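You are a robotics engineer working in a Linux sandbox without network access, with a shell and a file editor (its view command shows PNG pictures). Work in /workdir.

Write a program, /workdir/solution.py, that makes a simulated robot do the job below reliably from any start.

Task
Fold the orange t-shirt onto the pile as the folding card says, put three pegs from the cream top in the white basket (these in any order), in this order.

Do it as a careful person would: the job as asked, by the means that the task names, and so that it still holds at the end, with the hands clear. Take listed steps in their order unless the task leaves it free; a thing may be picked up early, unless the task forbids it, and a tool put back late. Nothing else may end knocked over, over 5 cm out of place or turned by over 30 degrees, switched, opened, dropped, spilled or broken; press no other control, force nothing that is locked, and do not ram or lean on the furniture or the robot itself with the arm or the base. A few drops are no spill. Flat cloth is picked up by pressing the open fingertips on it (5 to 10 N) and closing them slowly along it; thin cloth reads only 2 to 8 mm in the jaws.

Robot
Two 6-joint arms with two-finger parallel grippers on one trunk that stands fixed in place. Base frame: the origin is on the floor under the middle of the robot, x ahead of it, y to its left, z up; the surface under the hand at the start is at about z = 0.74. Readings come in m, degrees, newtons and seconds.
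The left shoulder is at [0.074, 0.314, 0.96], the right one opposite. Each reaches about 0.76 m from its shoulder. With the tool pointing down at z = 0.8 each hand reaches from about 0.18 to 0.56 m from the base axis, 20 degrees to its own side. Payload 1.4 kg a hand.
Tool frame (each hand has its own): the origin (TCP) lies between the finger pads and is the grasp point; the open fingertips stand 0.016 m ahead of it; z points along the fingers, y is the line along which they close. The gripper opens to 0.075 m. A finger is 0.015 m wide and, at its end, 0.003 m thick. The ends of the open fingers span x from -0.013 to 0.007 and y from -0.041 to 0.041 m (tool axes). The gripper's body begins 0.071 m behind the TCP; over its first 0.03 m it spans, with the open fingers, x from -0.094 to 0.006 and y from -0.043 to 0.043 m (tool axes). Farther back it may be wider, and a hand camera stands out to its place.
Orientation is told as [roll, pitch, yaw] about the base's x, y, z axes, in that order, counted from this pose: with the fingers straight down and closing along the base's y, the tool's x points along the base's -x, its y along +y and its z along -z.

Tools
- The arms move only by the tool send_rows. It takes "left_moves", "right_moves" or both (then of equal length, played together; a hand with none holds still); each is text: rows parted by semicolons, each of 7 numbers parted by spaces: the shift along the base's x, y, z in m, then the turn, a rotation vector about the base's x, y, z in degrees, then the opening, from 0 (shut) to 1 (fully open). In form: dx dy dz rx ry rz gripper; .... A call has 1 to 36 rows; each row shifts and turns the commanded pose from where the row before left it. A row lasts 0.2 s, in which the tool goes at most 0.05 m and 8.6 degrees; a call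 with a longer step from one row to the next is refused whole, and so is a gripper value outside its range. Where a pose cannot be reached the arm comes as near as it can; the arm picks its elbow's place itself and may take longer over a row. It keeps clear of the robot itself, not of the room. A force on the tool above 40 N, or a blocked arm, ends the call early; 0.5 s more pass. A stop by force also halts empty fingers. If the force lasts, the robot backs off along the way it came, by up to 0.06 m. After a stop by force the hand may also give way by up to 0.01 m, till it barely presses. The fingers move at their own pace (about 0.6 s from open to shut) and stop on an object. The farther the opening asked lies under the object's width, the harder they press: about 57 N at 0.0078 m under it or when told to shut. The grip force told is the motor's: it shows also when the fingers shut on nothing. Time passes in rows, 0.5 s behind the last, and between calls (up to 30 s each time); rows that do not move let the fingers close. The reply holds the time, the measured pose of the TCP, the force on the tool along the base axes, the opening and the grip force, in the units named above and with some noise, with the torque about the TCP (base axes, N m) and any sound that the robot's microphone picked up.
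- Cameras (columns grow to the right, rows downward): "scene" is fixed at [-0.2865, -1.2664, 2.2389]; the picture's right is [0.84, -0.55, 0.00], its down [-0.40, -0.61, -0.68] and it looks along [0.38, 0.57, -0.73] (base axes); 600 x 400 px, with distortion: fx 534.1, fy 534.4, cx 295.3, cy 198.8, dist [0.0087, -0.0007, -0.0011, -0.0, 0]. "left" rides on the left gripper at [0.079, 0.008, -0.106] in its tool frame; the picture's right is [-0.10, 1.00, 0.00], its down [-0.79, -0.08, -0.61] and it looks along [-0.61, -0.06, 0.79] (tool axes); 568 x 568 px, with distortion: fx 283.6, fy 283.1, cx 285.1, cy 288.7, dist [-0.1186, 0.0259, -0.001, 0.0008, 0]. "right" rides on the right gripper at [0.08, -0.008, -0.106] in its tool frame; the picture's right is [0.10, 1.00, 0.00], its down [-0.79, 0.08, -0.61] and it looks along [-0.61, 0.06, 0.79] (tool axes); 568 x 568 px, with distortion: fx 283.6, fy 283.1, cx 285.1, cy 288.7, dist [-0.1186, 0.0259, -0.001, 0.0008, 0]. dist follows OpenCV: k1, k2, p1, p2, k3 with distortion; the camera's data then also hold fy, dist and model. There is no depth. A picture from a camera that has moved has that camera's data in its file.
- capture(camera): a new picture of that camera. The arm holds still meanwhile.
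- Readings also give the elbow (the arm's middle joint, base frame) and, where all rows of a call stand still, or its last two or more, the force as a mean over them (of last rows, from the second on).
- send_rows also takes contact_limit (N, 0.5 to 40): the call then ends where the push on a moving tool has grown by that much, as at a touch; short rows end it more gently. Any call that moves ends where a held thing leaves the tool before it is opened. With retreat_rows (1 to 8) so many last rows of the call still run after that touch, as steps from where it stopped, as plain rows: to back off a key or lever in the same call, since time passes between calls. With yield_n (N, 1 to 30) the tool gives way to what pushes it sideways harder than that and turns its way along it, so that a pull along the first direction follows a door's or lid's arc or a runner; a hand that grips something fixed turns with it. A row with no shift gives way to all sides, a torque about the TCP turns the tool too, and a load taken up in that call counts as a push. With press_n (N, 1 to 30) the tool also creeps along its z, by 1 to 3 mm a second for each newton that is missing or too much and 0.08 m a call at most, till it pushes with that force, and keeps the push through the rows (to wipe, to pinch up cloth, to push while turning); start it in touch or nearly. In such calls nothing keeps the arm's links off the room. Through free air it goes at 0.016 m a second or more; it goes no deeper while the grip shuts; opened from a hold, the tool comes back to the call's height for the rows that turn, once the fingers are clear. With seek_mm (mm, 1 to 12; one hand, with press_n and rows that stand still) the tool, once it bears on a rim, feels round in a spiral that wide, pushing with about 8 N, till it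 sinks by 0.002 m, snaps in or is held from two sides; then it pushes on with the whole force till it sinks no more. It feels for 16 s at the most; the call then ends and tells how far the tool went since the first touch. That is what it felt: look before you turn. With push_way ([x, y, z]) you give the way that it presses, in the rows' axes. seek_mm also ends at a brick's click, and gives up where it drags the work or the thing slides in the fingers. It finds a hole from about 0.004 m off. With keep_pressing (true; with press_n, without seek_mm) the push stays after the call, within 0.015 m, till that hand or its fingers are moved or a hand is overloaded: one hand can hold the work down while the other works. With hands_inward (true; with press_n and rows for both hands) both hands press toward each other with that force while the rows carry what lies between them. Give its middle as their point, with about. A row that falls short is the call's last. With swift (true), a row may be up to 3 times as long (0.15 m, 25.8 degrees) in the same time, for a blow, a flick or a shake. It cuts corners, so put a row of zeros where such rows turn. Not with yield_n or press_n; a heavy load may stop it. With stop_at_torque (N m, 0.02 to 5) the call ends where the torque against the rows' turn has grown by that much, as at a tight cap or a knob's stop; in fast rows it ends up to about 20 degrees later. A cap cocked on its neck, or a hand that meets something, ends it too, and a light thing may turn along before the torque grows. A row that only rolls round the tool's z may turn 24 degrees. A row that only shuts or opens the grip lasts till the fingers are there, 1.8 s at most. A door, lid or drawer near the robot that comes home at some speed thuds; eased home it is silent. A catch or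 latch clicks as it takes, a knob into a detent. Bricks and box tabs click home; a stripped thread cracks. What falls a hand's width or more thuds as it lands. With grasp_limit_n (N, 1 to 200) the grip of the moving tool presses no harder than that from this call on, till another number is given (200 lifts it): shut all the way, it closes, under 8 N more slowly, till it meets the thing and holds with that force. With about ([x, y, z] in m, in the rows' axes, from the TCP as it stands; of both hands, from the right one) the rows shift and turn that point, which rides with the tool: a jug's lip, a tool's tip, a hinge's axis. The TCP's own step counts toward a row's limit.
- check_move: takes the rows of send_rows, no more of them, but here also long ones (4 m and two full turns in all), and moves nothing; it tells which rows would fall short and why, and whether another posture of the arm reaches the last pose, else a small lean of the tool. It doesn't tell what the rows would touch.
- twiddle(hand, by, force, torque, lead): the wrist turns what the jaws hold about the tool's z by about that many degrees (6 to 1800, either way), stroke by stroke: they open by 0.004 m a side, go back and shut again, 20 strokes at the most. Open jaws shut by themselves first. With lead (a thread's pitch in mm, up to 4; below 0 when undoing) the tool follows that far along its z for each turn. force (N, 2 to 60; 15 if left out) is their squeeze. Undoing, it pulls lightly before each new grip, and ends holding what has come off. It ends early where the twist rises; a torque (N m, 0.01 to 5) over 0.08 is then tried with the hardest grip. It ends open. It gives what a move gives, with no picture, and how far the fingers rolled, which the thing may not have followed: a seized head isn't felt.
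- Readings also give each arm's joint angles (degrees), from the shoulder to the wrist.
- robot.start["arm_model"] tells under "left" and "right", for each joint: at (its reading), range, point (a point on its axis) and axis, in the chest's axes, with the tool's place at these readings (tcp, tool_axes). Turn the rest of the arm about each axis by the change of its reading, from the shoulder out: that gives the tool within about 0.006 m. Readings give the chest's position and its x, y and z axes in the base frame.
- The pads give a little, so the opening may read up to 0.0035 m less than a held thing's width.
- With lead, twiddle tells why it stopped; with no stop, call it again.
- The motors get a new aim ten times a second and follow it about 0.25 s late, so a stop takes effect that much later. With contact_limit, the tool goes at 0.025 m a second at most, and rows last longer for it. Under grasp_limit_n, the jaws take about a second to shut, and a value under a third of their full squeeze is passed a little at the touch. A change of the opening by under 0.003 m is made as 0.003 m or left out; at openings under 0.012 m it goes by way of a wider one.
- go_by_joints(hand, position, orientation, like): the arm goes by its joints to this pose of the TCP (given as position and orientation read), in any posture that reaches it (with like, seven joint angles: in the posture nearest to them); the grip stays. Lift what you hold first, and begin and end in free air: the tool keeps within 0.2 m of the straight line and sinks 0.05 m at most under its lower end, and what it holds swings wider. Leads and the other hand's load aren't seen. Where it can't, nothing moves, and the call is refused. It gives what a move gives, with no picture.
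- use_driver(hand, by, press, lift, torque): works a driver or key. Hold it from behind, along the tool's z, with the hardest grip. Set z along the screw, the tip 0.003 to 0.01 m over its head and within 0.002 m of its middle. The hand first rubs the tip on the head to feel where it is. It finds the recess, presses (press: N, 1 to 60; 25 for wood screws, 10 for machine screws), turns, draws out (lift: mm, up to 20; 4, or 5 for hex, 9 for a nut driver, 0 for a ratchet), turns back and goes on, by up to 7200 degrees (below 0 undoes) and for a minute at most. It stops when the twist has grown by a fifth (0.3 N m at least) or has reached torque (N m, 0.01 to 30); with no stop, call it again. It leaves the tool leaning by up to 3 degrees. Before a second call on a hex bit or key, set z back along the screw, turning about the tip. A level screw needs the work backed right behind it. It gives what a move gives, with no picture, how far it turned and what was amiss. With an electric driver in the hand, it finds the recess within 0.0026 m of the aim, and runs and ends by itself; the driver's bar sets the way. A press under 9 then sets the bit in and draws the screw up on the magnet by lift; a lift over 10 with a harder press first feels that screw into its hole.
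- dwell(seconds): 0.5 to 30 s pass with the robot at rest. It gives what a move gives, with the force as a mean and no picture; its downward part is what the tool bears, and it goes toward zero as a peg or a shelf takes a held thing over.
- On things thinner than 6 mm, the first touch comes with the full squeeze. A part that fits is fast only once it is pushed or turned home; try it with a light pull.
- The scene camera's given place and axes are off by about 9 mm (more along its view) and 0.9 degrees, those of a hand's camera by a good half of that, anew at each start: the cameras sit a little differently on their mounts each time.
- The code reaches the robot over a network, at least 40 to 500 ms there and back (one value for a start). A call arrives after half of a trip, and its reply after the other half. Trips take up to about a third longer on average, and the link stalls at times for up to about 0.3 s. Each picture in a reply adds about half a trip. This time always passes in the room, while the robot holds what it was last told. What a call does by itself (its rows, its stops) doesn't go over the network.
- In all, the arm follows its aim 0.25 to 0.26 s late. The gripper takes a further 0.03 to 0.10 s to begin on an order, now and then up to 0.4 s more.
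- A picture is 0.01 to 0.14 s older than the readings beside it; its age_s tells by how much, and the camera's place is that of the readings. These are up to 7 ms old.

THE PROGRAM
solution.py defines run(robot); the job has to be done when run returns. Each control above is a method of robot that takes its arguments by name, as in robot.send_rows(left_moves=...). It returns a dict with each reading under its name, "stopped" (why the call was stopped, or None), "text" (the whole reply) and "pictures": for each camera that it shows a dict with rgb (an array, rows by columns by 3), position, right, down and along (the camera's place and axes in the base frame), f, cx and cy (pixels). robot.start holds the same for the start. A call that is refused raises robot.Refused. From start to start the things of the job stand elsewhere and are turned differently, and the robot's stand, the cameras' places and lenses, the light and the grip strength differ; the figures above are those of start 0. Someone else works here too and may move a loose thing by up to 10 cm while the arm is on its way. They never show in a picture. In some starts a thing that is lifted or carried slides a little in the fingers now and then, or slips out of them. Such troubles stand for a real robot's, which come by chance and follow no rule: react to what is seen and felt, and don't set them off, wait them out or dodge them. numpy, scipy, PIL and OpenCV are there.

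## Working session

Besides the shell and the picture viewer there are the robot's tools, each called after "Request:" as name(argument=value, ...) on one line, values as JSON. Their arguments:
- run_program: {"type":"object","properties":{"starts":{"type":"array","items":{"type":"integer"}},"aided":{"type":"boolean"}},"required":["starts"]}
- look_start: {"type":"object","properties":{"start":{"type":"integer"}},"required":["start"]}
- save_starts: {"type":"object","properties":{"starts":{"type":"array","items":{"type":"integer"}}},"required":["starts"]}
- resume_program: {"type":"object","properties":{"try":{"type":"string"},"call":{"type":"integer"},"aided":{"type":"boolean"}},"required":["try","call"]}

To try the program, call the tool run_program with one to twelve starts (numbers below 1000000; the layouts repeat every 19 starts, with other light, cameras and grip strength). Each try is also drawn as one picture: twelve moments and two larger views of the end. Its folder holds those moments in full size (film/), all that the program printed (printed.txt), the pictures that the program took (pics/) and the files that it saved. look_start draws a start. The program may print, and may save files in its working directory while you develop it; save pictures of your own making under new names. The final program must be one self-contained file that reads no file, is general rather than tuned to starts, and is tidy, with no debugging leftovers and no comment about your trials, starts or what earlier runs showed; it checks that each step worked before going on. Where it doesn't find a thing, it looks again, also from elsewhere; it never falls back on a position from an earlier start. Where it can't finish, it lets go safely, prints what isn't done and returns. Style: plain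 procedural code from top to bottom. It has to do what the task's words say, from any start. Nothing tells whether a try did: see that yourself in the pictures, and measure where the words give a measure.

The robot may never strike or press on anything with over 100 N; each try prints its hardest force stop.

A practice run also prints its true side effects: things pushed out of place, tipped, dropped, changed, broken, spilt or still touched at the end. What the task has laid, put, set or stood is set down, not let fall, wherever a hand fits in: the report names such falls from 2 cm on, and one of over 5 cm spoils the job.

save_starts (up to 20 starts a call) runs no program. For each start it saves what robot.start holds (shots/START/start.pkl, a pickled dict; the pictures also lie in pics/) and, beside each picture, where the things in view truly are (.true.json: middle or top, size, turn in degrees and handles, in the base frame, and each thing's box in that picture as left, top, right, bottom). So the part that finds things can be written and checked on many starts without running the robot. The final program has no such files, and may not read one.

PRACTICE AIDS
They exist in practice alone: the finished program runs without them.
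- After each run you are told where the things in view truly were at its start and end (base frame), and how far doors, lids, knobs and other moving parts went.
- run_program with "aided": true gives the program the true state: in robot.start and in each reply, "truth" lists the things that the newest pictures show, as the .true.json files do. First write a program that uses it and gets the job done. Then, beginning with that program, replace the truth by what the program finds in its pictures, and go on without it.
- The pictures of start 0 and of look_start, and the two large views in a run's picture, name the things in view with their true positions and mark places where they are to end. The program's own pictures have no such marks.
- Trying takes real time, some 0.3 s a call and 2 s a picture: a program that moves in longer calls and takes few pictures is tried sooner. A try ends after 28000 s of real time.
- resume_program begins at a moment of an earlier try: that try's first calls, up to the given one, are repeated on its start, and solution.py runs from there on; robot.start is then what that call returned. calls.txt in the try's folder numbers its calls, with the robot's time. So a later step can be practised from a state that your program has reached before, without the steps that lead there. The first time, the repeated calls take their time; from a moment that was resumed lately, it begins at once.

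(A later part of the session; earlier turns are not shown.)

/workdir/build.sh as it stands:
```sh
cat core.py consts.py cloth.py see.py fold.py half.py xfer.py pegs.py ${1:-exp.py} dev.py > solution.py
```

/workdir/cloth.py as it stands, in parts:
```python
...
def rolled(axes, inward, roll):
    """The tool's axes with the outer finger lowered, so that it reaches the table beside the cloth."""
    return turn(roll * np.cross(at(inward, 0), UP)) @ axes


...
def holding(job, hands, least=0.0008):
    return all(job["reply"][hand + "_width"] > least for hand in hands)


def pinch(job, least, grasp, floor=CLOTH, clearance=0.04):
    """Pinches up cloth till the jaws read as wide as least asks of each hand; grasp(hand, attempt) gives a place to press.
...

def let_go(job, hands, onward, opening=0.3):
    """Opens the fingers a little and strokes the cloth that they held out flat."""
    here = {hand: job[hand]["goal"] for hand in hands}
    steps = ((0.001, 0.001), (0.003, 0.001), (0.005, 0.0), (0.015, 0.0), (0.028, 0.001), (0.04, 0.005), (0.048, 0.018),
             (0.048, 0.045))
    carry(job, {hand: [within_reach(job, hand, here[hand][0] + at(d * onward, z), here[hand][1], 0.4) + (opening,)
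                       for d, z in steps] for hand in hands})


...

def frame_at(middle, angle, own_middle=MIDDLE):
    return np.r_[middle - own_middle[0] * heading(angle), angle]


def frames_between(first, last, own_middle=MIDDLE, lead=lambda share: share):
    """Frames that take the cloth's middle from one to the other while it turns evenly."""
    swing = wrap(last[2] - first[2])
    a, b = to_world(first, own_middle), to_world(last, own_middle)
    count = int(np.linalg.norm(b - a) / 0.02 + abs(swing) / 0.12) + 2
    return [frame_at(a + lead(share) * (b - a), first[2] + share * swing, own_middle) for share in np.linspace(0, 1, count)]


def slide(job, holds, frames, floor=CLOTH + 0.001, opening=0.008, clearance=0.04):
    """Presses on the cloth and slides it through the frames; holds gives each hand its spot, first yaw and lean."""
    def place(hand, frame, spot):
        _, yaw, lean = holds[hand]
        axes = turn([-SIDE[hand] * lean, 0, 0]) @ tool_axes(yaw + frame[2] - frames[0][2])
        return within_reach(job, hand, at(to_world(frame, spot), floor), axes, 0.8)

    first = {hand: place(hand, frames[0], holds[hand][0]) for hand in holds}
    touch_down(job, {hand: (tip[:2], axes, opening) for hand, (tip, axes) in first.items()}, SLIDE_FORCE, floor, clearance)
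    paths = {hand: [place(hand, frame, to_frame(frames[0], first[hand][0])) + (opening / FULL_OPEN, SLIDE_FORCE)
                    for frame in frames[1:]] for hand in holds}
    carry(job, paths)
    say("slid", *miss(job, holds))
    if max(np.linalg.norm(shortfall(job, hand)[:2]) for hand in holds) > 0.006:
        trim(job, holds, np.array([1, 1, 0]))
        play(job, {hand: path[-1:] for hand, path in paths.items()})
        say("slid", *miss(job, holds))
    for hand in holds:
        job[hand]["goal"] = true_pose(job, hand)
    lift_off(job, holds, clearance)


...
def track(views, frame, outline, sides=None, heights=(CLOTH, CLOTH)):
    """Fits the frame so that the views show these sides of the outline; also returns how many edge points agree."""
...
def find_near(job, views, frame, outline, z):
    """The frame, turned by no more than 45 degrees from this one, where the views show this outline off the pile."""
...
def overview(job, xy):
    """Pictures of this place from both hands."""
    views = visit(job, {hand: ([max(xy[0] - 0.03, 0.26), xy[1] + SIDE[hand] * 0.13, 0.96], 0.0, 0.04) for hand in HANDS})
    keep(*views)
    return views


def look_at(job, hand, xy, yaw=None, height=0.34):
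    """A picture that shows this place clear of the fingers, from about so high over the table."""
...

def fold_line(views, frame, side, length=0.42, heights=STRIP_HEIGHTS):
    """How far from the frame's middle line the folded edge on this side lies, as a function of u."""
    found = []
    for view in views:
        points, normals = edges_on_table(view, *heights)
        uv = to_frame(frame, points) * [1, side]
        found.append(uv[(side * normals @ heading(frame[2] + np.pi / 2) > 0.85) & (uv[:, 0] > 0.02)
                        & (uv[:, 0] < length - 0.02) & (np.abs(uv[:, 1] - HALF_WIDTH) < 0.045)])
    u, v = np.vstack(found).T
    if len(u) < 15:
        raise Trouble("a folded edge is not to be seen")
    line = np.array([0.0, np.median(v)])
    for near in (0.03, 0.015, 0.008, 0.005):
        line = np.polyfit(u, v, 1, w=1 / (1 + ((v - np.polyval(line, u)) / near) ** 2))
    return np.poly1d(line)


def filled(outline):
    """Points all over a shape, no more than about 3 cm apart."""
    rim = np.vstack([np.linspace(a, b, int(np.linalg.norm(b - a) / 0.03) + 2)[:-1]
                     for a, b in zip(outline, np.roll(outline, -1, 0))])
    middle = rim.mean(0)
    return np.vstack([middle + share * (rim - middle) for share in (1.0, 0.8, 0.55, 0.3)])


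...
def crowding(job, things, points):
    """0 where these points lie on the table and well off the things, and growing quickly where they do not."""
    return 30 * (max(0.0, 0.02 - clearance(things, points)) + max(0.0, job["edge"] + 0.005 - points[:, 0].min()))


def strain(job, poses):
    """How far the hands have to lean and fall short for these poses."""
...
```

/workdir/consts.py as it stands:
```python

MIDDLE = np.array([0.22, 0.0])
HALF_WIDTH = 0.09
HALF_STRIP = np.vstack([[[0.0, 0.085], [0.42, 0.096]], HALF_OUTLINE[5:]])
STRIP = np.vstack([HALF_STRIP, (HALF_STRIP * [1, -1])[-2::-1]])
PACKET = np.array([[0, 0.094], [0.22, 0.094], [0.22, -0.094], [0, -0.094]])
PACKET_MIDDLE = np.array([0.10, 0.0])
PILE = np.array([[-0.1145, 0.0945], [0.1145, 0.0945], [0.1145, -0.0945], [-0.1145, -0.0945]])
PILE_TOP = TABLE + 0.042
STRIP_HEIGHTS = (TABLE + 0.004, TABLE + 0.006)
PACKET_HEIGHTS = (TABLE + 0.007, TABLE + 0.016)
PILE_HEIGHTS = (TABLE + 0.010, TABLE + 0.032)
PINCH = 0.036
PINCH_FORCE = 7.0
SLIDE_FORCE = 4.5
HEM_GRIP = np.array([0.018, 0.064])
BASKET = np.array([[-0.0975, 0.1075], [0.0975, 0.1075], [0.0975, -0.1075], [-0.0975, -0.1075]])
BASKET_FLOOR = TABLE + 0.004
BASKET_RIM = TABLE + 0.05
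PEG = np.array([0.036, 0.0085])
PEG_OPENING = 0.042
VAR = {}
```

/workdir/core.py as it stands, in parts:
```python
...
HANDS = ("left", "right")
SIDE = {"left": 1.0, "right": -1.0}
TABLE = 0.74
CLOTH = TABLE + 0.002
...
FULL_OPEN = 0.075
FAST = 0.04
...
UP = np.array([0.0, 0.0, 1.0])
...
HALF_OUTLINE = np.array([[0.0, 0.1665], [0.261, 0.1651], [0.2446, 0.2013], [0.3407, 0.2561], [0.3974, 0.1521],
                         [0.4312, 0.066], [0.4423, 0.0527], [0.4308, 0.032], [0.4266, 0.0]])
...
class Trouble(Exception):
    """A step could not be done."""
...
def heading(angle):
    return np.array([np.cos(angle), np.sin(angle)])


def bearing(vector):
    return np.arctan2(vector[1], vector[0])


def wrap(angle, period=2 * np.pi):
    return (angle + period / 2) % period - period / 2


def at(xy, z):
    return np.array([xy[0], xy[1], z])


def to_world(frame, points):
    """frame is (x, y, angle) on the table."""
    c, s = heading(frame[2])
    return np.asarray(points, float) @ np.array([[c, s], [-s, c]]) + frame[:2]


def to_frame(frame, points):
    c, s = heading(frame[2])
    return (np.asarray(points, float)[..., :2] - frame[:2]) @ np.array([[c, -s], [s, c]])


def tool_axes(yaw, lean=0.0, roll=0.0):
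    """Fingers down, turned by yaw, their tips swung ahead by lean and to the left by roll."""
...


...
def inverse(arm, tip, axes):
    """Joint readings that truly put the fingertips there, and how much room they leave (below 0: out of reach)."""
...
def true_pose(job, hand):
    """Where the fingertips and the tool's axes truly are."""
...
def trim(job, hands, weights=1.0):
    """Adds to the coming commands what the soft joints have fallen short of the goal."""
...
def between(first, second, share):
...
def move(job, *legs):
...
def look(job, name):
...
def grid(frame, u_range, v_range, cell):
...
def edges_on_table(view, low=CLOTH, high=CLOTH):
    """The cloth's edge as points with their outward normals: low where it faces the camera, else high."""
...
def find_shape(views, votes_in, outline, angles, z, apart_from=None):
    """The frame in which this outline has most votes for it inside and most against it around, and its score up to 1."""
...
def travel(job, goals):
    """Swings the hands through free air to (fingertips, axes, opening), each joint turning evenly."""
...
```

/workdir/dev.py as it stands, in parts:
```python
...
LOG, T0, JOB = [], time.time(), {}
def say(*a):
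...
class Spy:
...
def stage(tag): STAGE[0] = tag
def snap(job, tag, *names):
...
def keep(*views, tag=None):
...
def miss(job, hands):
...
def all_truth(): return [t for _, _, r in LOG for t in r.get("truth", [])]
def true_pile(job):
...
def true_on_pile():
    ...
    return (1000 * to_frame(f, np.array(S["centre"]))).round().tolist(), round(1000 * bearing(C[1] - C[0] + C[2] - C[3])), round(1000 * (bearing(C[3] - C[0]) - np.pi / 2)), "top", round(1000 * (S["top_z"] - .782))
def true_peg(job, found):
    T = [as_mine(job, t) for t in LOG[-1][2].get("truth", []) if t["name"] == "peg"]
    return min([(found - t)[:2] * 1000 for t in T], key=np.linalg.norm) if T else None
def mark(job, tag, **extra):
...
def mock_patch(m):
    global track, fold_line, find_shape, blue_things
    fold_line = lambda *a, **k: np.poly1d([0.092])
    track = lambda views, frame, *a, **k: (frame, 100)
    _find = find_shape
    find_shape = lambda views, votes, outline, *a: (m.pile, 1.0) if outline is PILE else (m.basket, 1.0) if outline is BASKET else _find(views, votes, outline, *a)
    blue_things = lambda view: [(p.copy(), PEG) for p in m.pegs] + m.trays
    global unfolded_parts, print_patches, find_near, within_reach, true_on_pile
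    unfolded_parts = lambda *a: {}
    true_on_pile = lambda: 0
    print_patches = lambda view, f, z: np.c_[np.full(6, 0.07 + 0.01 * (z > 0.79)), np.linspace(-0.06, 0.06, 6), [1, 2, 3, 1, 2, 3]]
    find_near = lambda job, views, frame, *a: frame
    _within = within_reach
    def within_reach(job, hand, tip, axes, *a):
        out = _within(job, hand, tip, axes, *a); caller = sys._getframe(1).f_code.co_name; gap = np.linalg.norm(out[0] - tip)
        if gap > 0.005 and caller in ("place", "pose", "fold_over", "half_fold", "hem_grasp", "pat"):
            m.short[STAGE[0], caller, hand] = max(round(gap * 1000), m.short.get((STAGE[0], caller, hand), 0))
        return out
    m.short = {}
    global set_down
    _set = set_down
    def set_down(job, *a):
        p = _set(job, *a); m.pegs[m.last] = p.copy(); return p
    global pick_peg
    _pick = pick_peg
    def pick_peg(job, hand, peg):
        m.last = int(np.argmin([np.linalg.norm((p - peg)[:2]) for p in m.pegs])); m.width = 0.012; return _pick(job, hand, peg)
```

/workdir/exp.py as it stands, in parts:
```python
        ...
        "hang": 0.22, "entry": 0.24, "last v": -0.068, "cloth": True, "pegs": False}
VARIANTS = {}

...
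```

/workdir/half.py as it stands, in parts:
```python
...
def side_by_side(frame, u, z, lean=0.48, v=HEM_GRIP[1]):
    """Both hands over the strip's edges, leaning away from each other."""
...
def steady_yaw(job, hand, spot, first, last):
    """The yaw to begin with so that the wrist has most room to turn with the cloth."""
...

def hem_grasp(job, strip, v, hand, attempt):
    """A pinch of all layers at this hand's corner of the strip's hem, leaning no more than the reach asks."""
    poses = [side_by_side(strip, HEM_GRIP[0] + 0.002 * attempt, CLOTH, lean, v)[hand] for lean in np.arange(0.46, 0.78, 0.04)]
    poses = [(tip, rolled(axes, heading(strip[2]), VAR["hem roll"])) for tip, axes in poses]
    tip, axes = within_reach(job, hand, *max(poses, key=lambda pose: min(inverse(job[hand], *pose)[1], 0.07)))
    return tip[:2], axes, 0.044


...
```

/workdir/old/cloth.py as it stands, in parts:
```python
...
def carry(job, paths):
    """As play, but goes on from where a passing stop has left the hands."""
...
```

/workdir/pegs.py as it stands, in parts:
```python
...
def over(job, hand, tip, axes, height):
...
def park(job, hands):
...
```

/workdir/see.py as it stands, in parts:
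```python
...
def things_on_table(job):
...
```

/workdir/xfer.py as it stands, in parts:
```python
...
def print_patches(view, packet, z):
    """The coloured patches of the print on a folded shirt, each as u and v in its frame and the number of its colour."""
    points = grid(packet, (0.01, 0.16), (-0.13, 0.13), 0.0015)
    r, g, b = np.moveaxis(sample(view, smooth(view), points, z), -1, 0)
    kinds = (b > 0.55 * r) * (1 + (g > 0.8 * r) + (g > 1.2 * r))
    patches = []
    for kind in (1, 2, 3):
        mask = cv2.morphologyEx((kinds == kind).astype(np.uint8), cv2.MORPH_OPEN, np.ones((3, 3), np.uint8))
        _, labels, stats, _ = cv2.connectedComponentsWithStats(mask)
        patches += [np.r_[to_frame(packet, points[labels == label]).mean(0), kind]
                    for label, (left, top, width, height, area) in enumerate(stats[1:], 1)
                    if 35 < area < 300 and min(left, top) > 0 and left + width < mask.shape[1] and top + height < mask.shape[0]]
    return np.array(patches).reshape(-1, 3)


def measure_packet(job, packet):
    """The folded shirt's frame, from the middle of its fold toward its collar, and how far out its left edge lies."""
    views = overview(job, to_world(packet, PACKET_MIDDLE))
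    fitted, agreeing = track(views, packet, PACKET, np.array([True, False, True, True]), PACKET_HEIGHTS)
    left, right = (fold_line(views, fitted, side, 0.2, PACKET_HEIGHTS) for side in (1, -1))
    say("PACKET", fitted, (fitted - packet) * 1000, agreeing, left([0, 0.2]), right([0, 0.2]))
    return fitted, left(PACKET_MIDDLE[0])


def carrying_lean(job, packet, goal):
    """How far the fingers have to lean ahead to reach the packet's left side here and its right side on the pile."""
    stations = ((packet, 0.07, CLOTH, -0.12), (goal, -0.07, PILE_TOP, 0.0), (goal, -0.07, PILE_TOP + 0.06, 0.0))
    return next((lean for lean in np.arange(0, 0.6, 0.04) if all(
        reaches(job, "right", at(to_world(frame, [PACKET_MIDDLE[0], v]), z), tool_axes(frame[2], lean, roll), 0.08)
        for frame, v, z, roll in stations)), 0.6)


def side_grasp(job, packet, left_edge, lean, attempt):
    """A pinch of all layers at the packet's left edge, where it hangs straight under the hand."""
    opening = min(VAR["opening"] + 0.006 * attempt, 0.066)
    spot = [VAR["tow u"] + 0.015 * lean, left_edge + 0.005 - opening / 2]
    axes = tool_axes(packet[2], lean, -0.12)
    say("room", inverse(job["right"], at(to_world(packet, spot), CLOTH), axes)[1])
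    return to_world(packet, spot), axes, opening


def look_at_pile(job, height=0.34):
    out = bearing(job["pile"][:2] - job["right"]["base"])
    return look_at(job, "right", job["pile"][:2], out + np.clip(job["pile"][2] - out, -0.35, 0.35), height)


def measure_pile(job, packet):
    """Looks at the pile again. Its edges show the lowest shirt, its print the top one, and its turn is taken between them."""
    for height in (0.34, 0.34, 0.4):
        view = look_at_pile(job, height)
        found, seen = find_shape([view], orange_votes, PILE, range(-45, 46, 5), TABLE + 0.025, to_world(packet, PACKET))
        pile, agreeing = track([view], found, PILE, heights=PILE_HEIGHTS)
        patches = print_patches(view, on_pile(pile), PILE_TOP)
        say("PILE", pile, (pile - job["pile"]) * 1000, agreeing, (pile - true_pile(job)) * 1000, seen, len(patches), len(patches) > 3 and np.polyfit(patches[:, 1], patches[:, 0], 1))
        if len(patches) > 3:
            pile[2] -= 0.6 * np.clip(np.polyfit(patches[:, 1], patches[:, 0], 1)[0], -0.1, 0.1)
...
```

```bash
cd /workdir && python3 - <<'E'
import re
s=open('consts.py').read()
s=s.replace("""PACKET = np.array([[0, 0.094], [0.22, 0.094], [0.22, -0.094], [0, -0.094]])
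PACKET_MIDDLE = np.array([0.10, 0.0])
""","""NECK = HALF_OUTLINE[-1]
PACKET = np.array([[-0.11, 0.094], [0.11, 0.094], [0.11, -0.094], [-0.11, -0.094]])
CENTRE = np.zeros(2)
""")
s=s.replace("HEM_GRIP = np.array([0.018, 0.064])","HEM_GRIP = np.array([0.018, 0.064])\nLANE = 0.069")
open('consts.py','w').write(s)

s=open('cloth.py').read()
s=s.replace('''def let_go(job, hands, onward, opening=0.3):
    """Opens the fingers a little and strokes the cloth that they held out flat."""
    here = {hand: job[hand]["goal"] for hand in hands}
''','''def let_go(job, hands, onward, opening=0.3):
    """Opens the fingers a little and strokes the cloth that they held out flat, the farther the longer onward is."""
    here = {hand: job[hand]["goal"] for hand in hands}
''')
s=s.replace('''def frame_at(middle, angle, own_middle=MIDDLE):''','''def ahead(frame, u, swing=0.0):
    return np.r_[to_world(frame, [u, 0]), frame[2] + swing]


def frame_at(middle, angle, own_middle=MIDDLE):''')
s=s.replace('''def slide(job, holds, frames, floor=CLOTH + 0.001, opening=0.008, clearance=0.04):''','''def slide(job, holds, frames, floor=CLOTH + 0.001, opening=0.008, clearance=0.04, force=SLIDE_FORCE):''')
s=s.replace("for hand, (tip, axes) in first.items()}, SLIDE_FORCE, floor, clearance)","for hand, (tip, axes) in first.items()}, force, floor, clearance)")
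s=s.replace("+ (opening / FULL_OPEN, SLIDE_FORCE)\n","+ (opening / FULL_OPEN, force)\n")
a=s.index("def fold_line"); b=s.index("def filled")
s=s[:a]+'''def edges_facing(views, frame, angle, heights, least):
    """The cloth's edge points, as u and v in the frame, that face the way of this angle in it."""
    seen = [edges_on_table(view, *heights) for view in views]
    return np.vstack([to_frame(frame, points[normals @ heading(frame[2] + angle) > least]) for points, normals in seen])


def fold_line(views, frame, side, along=(0.02, 0.4), heights=STRIP_HEIGHTS):
    """How far from the frame's middle line the folded edge on this side lies, as a function of u."""
    uv = edges_facing(views, frame, side * np.pi / 2, heights, 0.85) * [1, side]
    u, v = uv[(uv[:, 0] > along[0]) & (uv[:, 0] < along[1]) & (np.abs(uv[:, 1] - HALF_WIDTH) < 0.045)].T
    if len(u) < 15:
        raise Trouble("a folded edge is not to be seen")
    line = np.array([0.0, np.median(v)])
    for near in (0.03, 0.015, 0.008, 0.005):
        line = np.polyfit(u, v, 1, w=1 / (1 + ((v - np.polyval(line, u)) / near) ** 2))
    return np.poly1d(line)


'''+s[b:]
open('cloth.py','w').write(s)

s=open('half.py').read()
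a=s.index("def hem_grasp")
s=s[:a]+'''def end_grasp(job, hand, frame, u, v, opening, roll):
    """A pinch of all layers at this hand's corner of the cloth's near end, leaning no more than the reach asks."""
    poses = [side_by_side(frame, u, CLOTH, lean, v)[hand] for lean in np.arange(0.46, 0.78, 0.04)]
    poses = [(tip, rolled(axes, heading(frame[2]), roll)) for tip, axes in poses]
    tip, axes = within_reach(job, hand, *max(poses, key=lambda pose: min(inverse(job[hand], *pose)[1], 0.07)))
    return tip[:2], axes, opening


def held_at(job, frame):
    """The frame moved ahead to where the hands are."""
    return ahead(frame, np.mean([to_frame(frame, true_pose(job, hand)[0])[0] for hand in HANDS]))


def carry_end(job, way):
    """Both hands carry the end that they hold through these (frame, z, half the distance between the hands)."""
    paths = {hand: [] for hand in HANDS}
    for i, (frame, z, v) in enumerate(way, 1):
        for hand, (tip, axes) in side_by_side(frame, 0.0, z, 0.46, v).items():
            axes = between(job[hand]["goal"] + (0,), (tip, axes, 0), min(i / 4, 1))[1]
            paths[hand].append(within_reach(job, hand, tip, axes, 0.7) + (0.0,))
    if not (carry(job, paths) and holding(job, HANDS)):
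        raise Trouble("the hands could not carry the t-shirt's end")


def arch(frame, span, top, bottom, v, power):
    """A way for carry_end that leads so far ahead and falls ever more steeply."""
    return [(ahead(frame, share * span), bottom + (top - bottom) * (1 - share ** power), v)
            for share in np.sin(np.linspace(0, 1.2, 15)[1:]) / np.sin(1.2)]


def half_fold(job, strip, width):
    """Lifts the hem, which draws the collar nearer, and lays it over the shoulders; returns the packet's frame."""
    v, height = np.clip(width / 2 - 0.022, 0.059, 0.072), VAR["h"]
    pinch(job, dict.fromkeys(HANDS, 0.0024),
          lambda hand, attempt: end_grasp(job, hand, strip, HEM_GRIP[0] + 0.002 * attempt, v, 0.044, 0.06))
    hem = held_at(job, strip)
    carry_end(job, [(hem, CLOTH + z, v + 0.02 * z) for z in np.linspace(0.014, height, 8)])
    collar = np.minimum(STRIP[:, 0], np.roll(STRIP[:, 0], -1)) > 0.4
    views = [look(job, hand) for hand in HANDS]
    keep(*views, tag="up")
    drawn, agreeing = track(views, ahead(strip, 0.064 - height), STRIP, collar, STRIP_HEIGHTS)
    neck = to_frame(hem, to_world(drawn, NECK))[0]
    say("NECK", to_frame(strip, to_world(drawn, NECK)), agreeing)
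    carry_end(job, arch(hem, neck - VAR["short"], CLOTH + height, CLOTH + 0.017, v + 0.004, VAR["power"]))
    say("half end", *miss(job, HANDS))
    let_go(job, HANDS, heading(strip[2]))
    return ahead(hem, neck - 0.098)
'''
open('half.py','w').write(s)

s=open('xfer.py').read()
a=s.index("def measure_packet")
head=s[:a].replace("grid(packet, (0.01, 0.16), (-0.13, 0.13), 0.0015)","grid(packet, (-0.1, 0.05), (-0.13, 0.13), 0.0015)")
s=head+'''def measure_packet(job, packet):
    """The folded shirt's frame, from its middle toward its collar, and the pictures that show it."""
    views = overview(job, packet[:2] - [0.02, 0])
    fitted = find_near(job, views, packet, PACKET, PACKET_HEIGHTS[1])
    fitted, agreeing = track(views, fitted, PACKET, np.array([True, False, True, True]), PACKET_HEIGHTS)
    say("PACKET", fitted, (fitted - packet) * 1000, agreeing)
    return fitted, views


def turning_place(job, packet):
    """A free place for turning the packet round, so far to the left that the pile finds room within both hands' reach."""
    points, things = filled(0.145 * np.array([heading(angle) for angle in np.arange(0, 6.2, 0.52)])), things_on_table(job)
    wanted = max(0.05, job["pile"][1] + 0.42)

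    def cost(middle):
        return (2 * abs(middle[1] - wanted) + 2 * middle[0] + crowding(job, things, middle + points)
                + crowding(job, things, (middle + packet[:2]) / 2 + points))

    return min((np.array([x, y]) for x in np.arange(0.36, 0.48, 0.01) for y in np.arange(-0.16, 0.17, 0.01)), key=cost)


def turn_packet(job, packet):
    """Slides the packet round, a quarter turn at a time, till its collar is toward the robot."""
    stage("packet")
    packet, views = measure_packet(job, packet)
    mark(job, "half", shirt=packet)
    goal = np.r_[turning_place(job, packet), np.pi + 0.1]
    say("turning place", goal, goal - packet)
    for step in range(4):
        stage(f"round{step}")
        rest = wrap(goal[2] - packet[2] - 2.0) + 2.0
        swing = rest / 2 if rest > 2.0 else rest
        then = np.r_[goal[:2], packet[2] + swing]
        holds = {}
        for hand in HANDS:
            spot = SIDE[hand] * heading(np.pi / 2 - swing / 2 - packet[2])
            spot *= min(0.086, 0.068 / max(abs(spot[1]), 0.1))
            holds[hand] = (spot, steady_yaw(job, hand, spot, packet, then), VAR["turn lean"])
        slide(job, holds, frames_between(packet, then, CENTRE), CLOTH + 0.005, clearance=0.055)
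        packet, views = measure_packet(job, then)
        mark(job, f"round{step}", shirt=packet)
        if abs(wrap(packet[2] - goal[2])) < 0.25 and np.linalg.norm(packet[:2] - goal[:2]) < 0.035:
            return packet
    raise Trouble("the folded t-shirt does not turn round")


def look_at_pile(job, height=0.34):
    out = bearing(job["pile"][:2] - job["right"]["base"])
    return look_at(job, "right", job["pile"][:2], out + np.clip(job["pile"][2] - out, -0.35, 0.35), height)


def measure_pile(job, top, packet=None):
    """Looks at the pile again, and once more if it is not where it was thought to be."""
    for height in (0.34, 0.34, 0.4):
        view = look_at_pile(job, height)
        found, seen = find_shape([view], orange_votes, PILE, range(-45, 46, 5), TABLE + 0.025,
                                 None if packet is None else to_world(packet, PACKET))
        pile, agreeing = track([view], found, PILE, heights=(PILE_HEIGHTS[0], top - 0.01))
        say("PILE", pile, (pile - job["pile"]) * 1000, agreeing, "error", (pile - true_pile(job)) * 1000, seen, "stack", true_stack())
        if seen > 0.4:
            moved, job["pile"] = np.linalg.norm(pile[:2] - job["pile"][:2]), pile
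            if moved < 0.04:
                return
    raise Trouble("the pile is not to be seen")


def laying_place(job, packet):
    """A free place beside the packet where both hands reach over the pile, and from where it can be pushed back."""
    home, things, points, best = job["pile"], things_on_table(job)[1:], filled(PILE), (np.inf, None)
    places = [np.array([x, y, home[2] + swing]) for x in np.arange(0.35, 0.51, 0.015) for y in np.arange(-0.36, -0.05, 0.015)
              for swing in (-0.26, -0.13, 0.0, 0.13, 0.26)]
    for place in places:
        distance, swing = np.linalg.norm(place[:2] - home[:2]), place[2] - home[2]
        slant = wrap(bearing(home[:2] - place[:2]) - place[2] + swing / 2 + np.pi / 2)
        cost = (0.3 * distance + 0.2 * abs(swing) + 0.3 * abs(place[2] - 0.15) + 3 * max(abs(slant) - 0.3, 0.0)
                + 4 * max(np.linalg.norm(to_world(place, [0.12, LANE]) - job["left"]["base"]) - 0.58, 0.0))
        if cost < best[0]:
            cost += (crowding(job, [(packet, PACKET[1] + 0.03)], to_world(place, points))
                     + max(crowding(job, things, to_world(home + share * (place - home), points)) for share in (0.2, 0.4, 0.7, 1)))
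        if cost < best[0]:
            cost += max(strain(job, side_by_side(place, u, PILE_TOP + z, 0.46, LANE)) for u, z in ((-0.13, 0.18), (0.11, 0.02)))
            best = min(best, (cost, place), key=lambda pair: pair[0])
    if best[1] is None:
        raise Trouble("there is no place within reach for the pile")
    say("laying place", best[0], best[1], best[1] - home, "left reach", np.linalg.norm(to_world(best[1], [0.12, LANE]) - job["left"]["base"]), "slant", wrap(bearing(home[:2] - best[1][:2]) - (best[1][2] + home[2]) / 2 + np.pi / 2))
    return best[1]


def draw_pile(job, packet):
    """Slides the pile to where both hands reach over it."""
    goal = laying_place(job, packet)
    for _ in range(3):
        yaw = bearing(job["pile"][:2] - job["right"]["base"])
        travel(job, {"right": over(job, "right", job["pile"], tool_axes(yaw), 0.12) + (1.0,)})
        slide(job, {"right": (CENTRE, yaw, 0.0)}, frames_between(job["pile"], goal, CENTRE), PILE_TOP + 0.001, 0.07, 0.05, 6.0)
        job["pile"] = goal
        stage("drawn")
        measure_pile(job, PILE_TOP, packet)
        if np.linalg.norm(job["pile"][:2] - goal[:2]) < 0.025 and abs(job["pile"][2] - goal[2]) < 0.15:
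            break
    views = overview(job, job["pile"][:2])
    say("BOTH", (track(views, job["pile"], PILE, heights=PILE_HEIGHTS)[0] - true_pile(job)) * 1000, [(track([view], job["pile"], PILE, heights=PILE_HEIGHTS)[0] - true_pile(job)) * 1000 for view in views])
    job["pile"] = track(views, job["pile"], PILE, heights=PILE_HEIGHTS)[0]
    mark(job, "drawn", pile=job["pile"])


def open_end(job, packet):
    """The frame from the middle of the packet's shoulders toward its fold, and where in it each hand meets their edge."""
    packet, views = measure_packet(job, packet)
    left, right = (fold_line(views, packet, side, (-0.09, 0.09), PACKET_HEIGHTS) for side in (1, -1))
    frame = np.r_[to_world(packet, [0.1, (left - right)(0.06) / 2]), packet[2] - np.pi]
    uv = edges_facing(views, frame, np.pi, (TABLE + 0.004, TABLE + 0.008), 0.5)
    lanes = {hand: uv[(np.abs(uv - [0, SIDE[hand] * LANE]) < [0.04, 0.011]).all(1), 0] for hand in HANDS}
    say("OPEN END", (left + right)([-0.09, 0.09]), {hand: np.percentile(u, [10, 50, 90]) * 1000 for hand, u in lanes.items() if len(u)})
    mark(job, "end", shirt=packet)
    if min(len(u) for u in lanes.values()) < 2:
        raise Trouble("the folded t-shirt's shoulders are not to be seen")
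    return frame, {hand: np.median(u) for hand, u in lanes.items()}


def turn_over(job, packet):
    """Lifts the packet by the corners of its open end and lays it on the pile, fold first, so that its print comes up."""
    stage("end")
    frame, edges = open_end(job, packet)
    frame = ahead(frame, np.mean(list(edges.values())))
    opening, hang = VAR["opening"], VAR["hang"]
    pinch(job, dict.fromkeys(HANDS, VAR["least"]), lambda hand, attempt: end_grasp(
        job, hand, frame, edges[hand] - np.mean(list(edges.values())) + opening / 2 - 0.005, LANE, opening + 0.004 * attempt, VAR["roll"]),
        CLOTH + 0.002, 0.055)
    first, last = held_at(job, frame), ahead(job["pile"], -0.1145 - VAR["behind"])
    v, top = LANE + VAR["spread"], PILE_TOP + hang
    carry_end(job, [(ahead(first, 0.4 * z), CLOTH + z, LANE + VAR["spread"] * min(z / 0.1, 1)) for z in np.linspace(0.016, top + 0.02 - CLOTH, 10)])
    snap(job, "hanging", "right", "scene")
    carry_end(job, [(step, top + 0.02, v) for step in frames_between(held_at(job, frame), last, CENTRE)[1:]] + [(last, top, v)] * 2)
    say("over", *miss(job, HANDS))
    snap(job, "over", "right", "scene")
    carry_end(job, arch(last, 0.1145 + VAR["behind"] + VAR["landing"], top, PILE_TOP + VAR["rest"], v, VAR["flip power"]))
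    say("landed", *miss(job, HANDS), true_on_pile())
    snap(job, "landed", "right", "scene")
    let_go(job, HANDS, VAR["stroke"] * heading(last[2]), VAR["release"])


def pat(job, hand, frame, spots, floor):
    """Presses the cloth down with the open fingertips at these spots of the frame."""
    legs = []
    for spot in spots:
        tip, axes = within_reach(job, hand, at(to_world(frame, spot), floor), tool_axes(frame[2]))
        above = within_reach(job, hand, tip + 0.055 * UP, axes) + (0.7,)
        legs += [(FAST, {hand: above}), (0.02, {hand: (tip, axes, 0.7)}), (FAST, {}), (FAST, {hand: above})]
    move(job, *legs)


def push_pile(job, goal):
    """Pushes the pile to this frame with the open fingertips low against its left side."""
    hand, pile = "right", job["pile"]
    way = to_frame(pile, goal)
    spot = np.array([PILE[1, 1] * way[0] / way[1], PILE[1, 1] + 0.006])
    stations = [(pile, 0.03, 0.09), (pile, 0.03, 0.0)] + [(frame, 0.0, 0.0) for frame in frames_between(pile, goal, CENTRE)] + [
        (goal, 0.025, 0.003), (goal, 0.03, 0.09)]
    ways = [[(at(to_world(frame, spot + [0, off]), TABLE + 0.013 + z), tool_axes(frame[2] + yaw, lean)) for frame, off, z in stations]
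            for yaw, lean in ((np.pi / 2, -0.3), (-np.pi / 2, 0.55))]
    poses = min(ways, key=lambda poses: max(strain(job, {hand: pose}) for pose in (poses[1], poses[-3])))
    say("push", way, goal[2] - pile[2], [[round(strain(job, {hand: pose}), 2) for pose in (poses[1], poses[-3])] for poses in ways])
    poses = [within_reach(job, hand, *pose) + (1.0,) for pose in poses]
    travel(job, {hand: poses[0]})
    move(job, (0.025, {hand: poses[1]}))
    trim(job, [hand])
    carry(job, {hand: poses[1:-2]})
    say("pushed", *miss(job, [hand]))
    move(job, (0.02, {hand: poses[-2]}), (FAST, {hand: poses[-1]}))
    job["pile"] = goal


def push_home(job, home):
    """Pushes the pile back to where it stood, a stretch at a time."""
    stage("home")
    for _ in range(6):
        pile = job["pile"]
        way = to_frame(pile, home)
        if way[1] > -0.012:
            break
        way[0] = np.clip(way[0], 0.5 * way[1], -0.5 * way[1])
        share = 1 / np.ceil(-way[1] / 0.17)
        push_pile(job, np.r_[to_world(pile, share * way), pile[2] + share * np.clip(home[2] - pile[2], way[1], -way[1])])
        measure_pile(job, PILE_TOP + 0.022)
    say("HOME", (job["pile"] - home) * 1000, true_on_pile())
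    mark(job, "home", pile=job["pile"])
    if np.linalg.norm(job["pile"][:2] - home[:2]) > 0.04 or abs(job["pile"][2] - home[2]) > 0.45:
        print("Not done: the pile is not back in its place.")


def lay_on_pile(job, packet):
    """Draws the pile near, turns the packet over onto it, pats it flat and pushes the pile back."""
    packet = turn_packet(job, packet)
    stage("pile")
    measure_pile(job, PILE_TOP, packet)
    home = job["pile"]
    draw_pile(job, packet)
    turn_over(job, packet)
    park(job, ["left"])
    stage("done")  # dev
    look_at_pile(job)  # dev
    mark(job, "done", pile=job["pile"])
    say("DONE", true_on_pile())
    pat(job, "right", job["pile"], [[0, -0.05], [0, 0], [0, 0.05], [-0.075, 0.045], [-0.075, -0.045], [0.07, -0.045], [0.07, 0.045]],
        PILE_TOP + 0.002)
    stage("patted")
    patches = print_patches(look_at_pile(job), job["pile"], PILE_TOP + 0.018)
    mark(job, "patted", pile=job["pile"])
    say("SQUARE", len(patches), "true", true_on_pile(), "pile", (true_pile(job) - job["pile"]) * 1000)
    push_home(job, home)
'''
open('xfer.py','w').write(s)

s=open('exp.py').read()
a=s.index("BASE ="); b=s.index("VARIANTS")
s=s[:a]+'''BASE = {"h": 0.18, "short": 0.062, "power": 2.5, "turn lean": 0.45, "opening": 0.05, "least": 0.005, "roll": 0.11, "hang": 0.18,
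        "behind": 0.015, "spread": 0.003, "landing": 0.058, "rest": 0.016, "flip power": 1.8, "stroke": 1.0, "release": 0.33,
        "cloth": True, "pegs": False}
'''+s[b:]
open('exp.py','w').write(s)

s=open('dev.py').read()
s=s.replace("def true_peg(","""def true_stack():
    A = [t for t in all_truth() if t["name"] == "folded orange t-shirt" and "centre" in t]; P = [t for t in A if t["centre"][2] > .76]; Q = [t for t in A if t["centre"][2] < .76]
    return (np.round(1000 * to_frame(np.r_[P[-1]["centre"][:2], np.radians(P[-1]["yaw"] + 90)], np.array(Q[-1]["centre"]))), Q[-1]["yaw"] - P[-1]["yaw"]) if P and Q else None
def true_peg(""")
s=s.replace("(m.pile, 1.0) if outline is PILE","(JOB.get('job', {}).get('pile', m.pile), 1.0) if outline is PILE")
s=s.replace("    m.short = {}\n","""    m.short = {}
    global edges_facing, begin
    edges_facing = lambda *a: np.array([[0, LANE], [0, -LANE]] * 3)
    _begin = begin
    def begin(robot):
        JOB["job"] = _begin(robot); return JOB["job"]
""")
s=s.replace('"half_fold", "hem_grasp", "pat")','"carry_end", "end_grasp", "pat", "push_pile", "let_go")')
open('dev.py','w').write(s)
E
grep -n "PACKET_MIDDLE\|on_pile\|fold_line" *.py | grep -v "^solution\|^old"; cat build.sh
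```

```text
cloth.py:245:def fold_line(views, frame, side, along=(0.02, 0.4), heights=STRIP_HEIGHTS):
dev.py:51:def true_on_pile():
dev.py:76:    global track, fold_line, find_shape, blue_things
dev.py:77:    fold_line = lambda *a, **k: np.poly1d([0.092])
dev.py:82:    global unfolded_parts, print_patches, find_near, within_reach, true_on_pile
dev.py:84:    true_on_pile = lambda: 0
exp.py:22:        lay_on_pile(job, half_fold(job, strip, width))
fold.py:150:    left, right = fold_line(views, shirt, 1), fold_line(views, shirt, -1)
fold.py:166:    near = fold_line(views, shirt, side)
pp.py:11:    pp=M.print_patches([v for t,v in S if t=='pile'][0],M.on_pile(pile),.782)
pp.py:15:        k=M.packet_on_pile({'pile':pile},P); g=M.on_pile(pile); print('      ->',(to_frame(g,to_world(k,M.PACKET_MIDDLE))-M.PACKET_MIDDLE)*1000,round((k[2]-g[2])*1000))
tips.py:14:        f=e.get('shirt') if 'shirt' in e else M.on_pile(e['pile'])
xfer.py:129:    left, right = (fold_line(views, packet, side, (-0.09, 0.09), PACKET_HEIGHTS) for side in (1, -1))
xfer.py:157:    say("landed", *miss(job, HANDS), true_on_pile())
xfer.py:205:    say("HOME", (job["pile"] - home) * 1000, true_on_pile())
xfer.py:211:def lay_on_pile(job, packet):
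xfer.py:223:    say("DONE", true_on_pile())
xfer.py:229:    say("SQUARE", len(patches), "true", true_on_pile(), "pile", (true_pile(job) - job["pile"]) * 1000)
cat core.py consts.py cloth.py see.py fold.py half.py xfer.py pegs.py ${1:-exp.py} dev.py > solution.py
```

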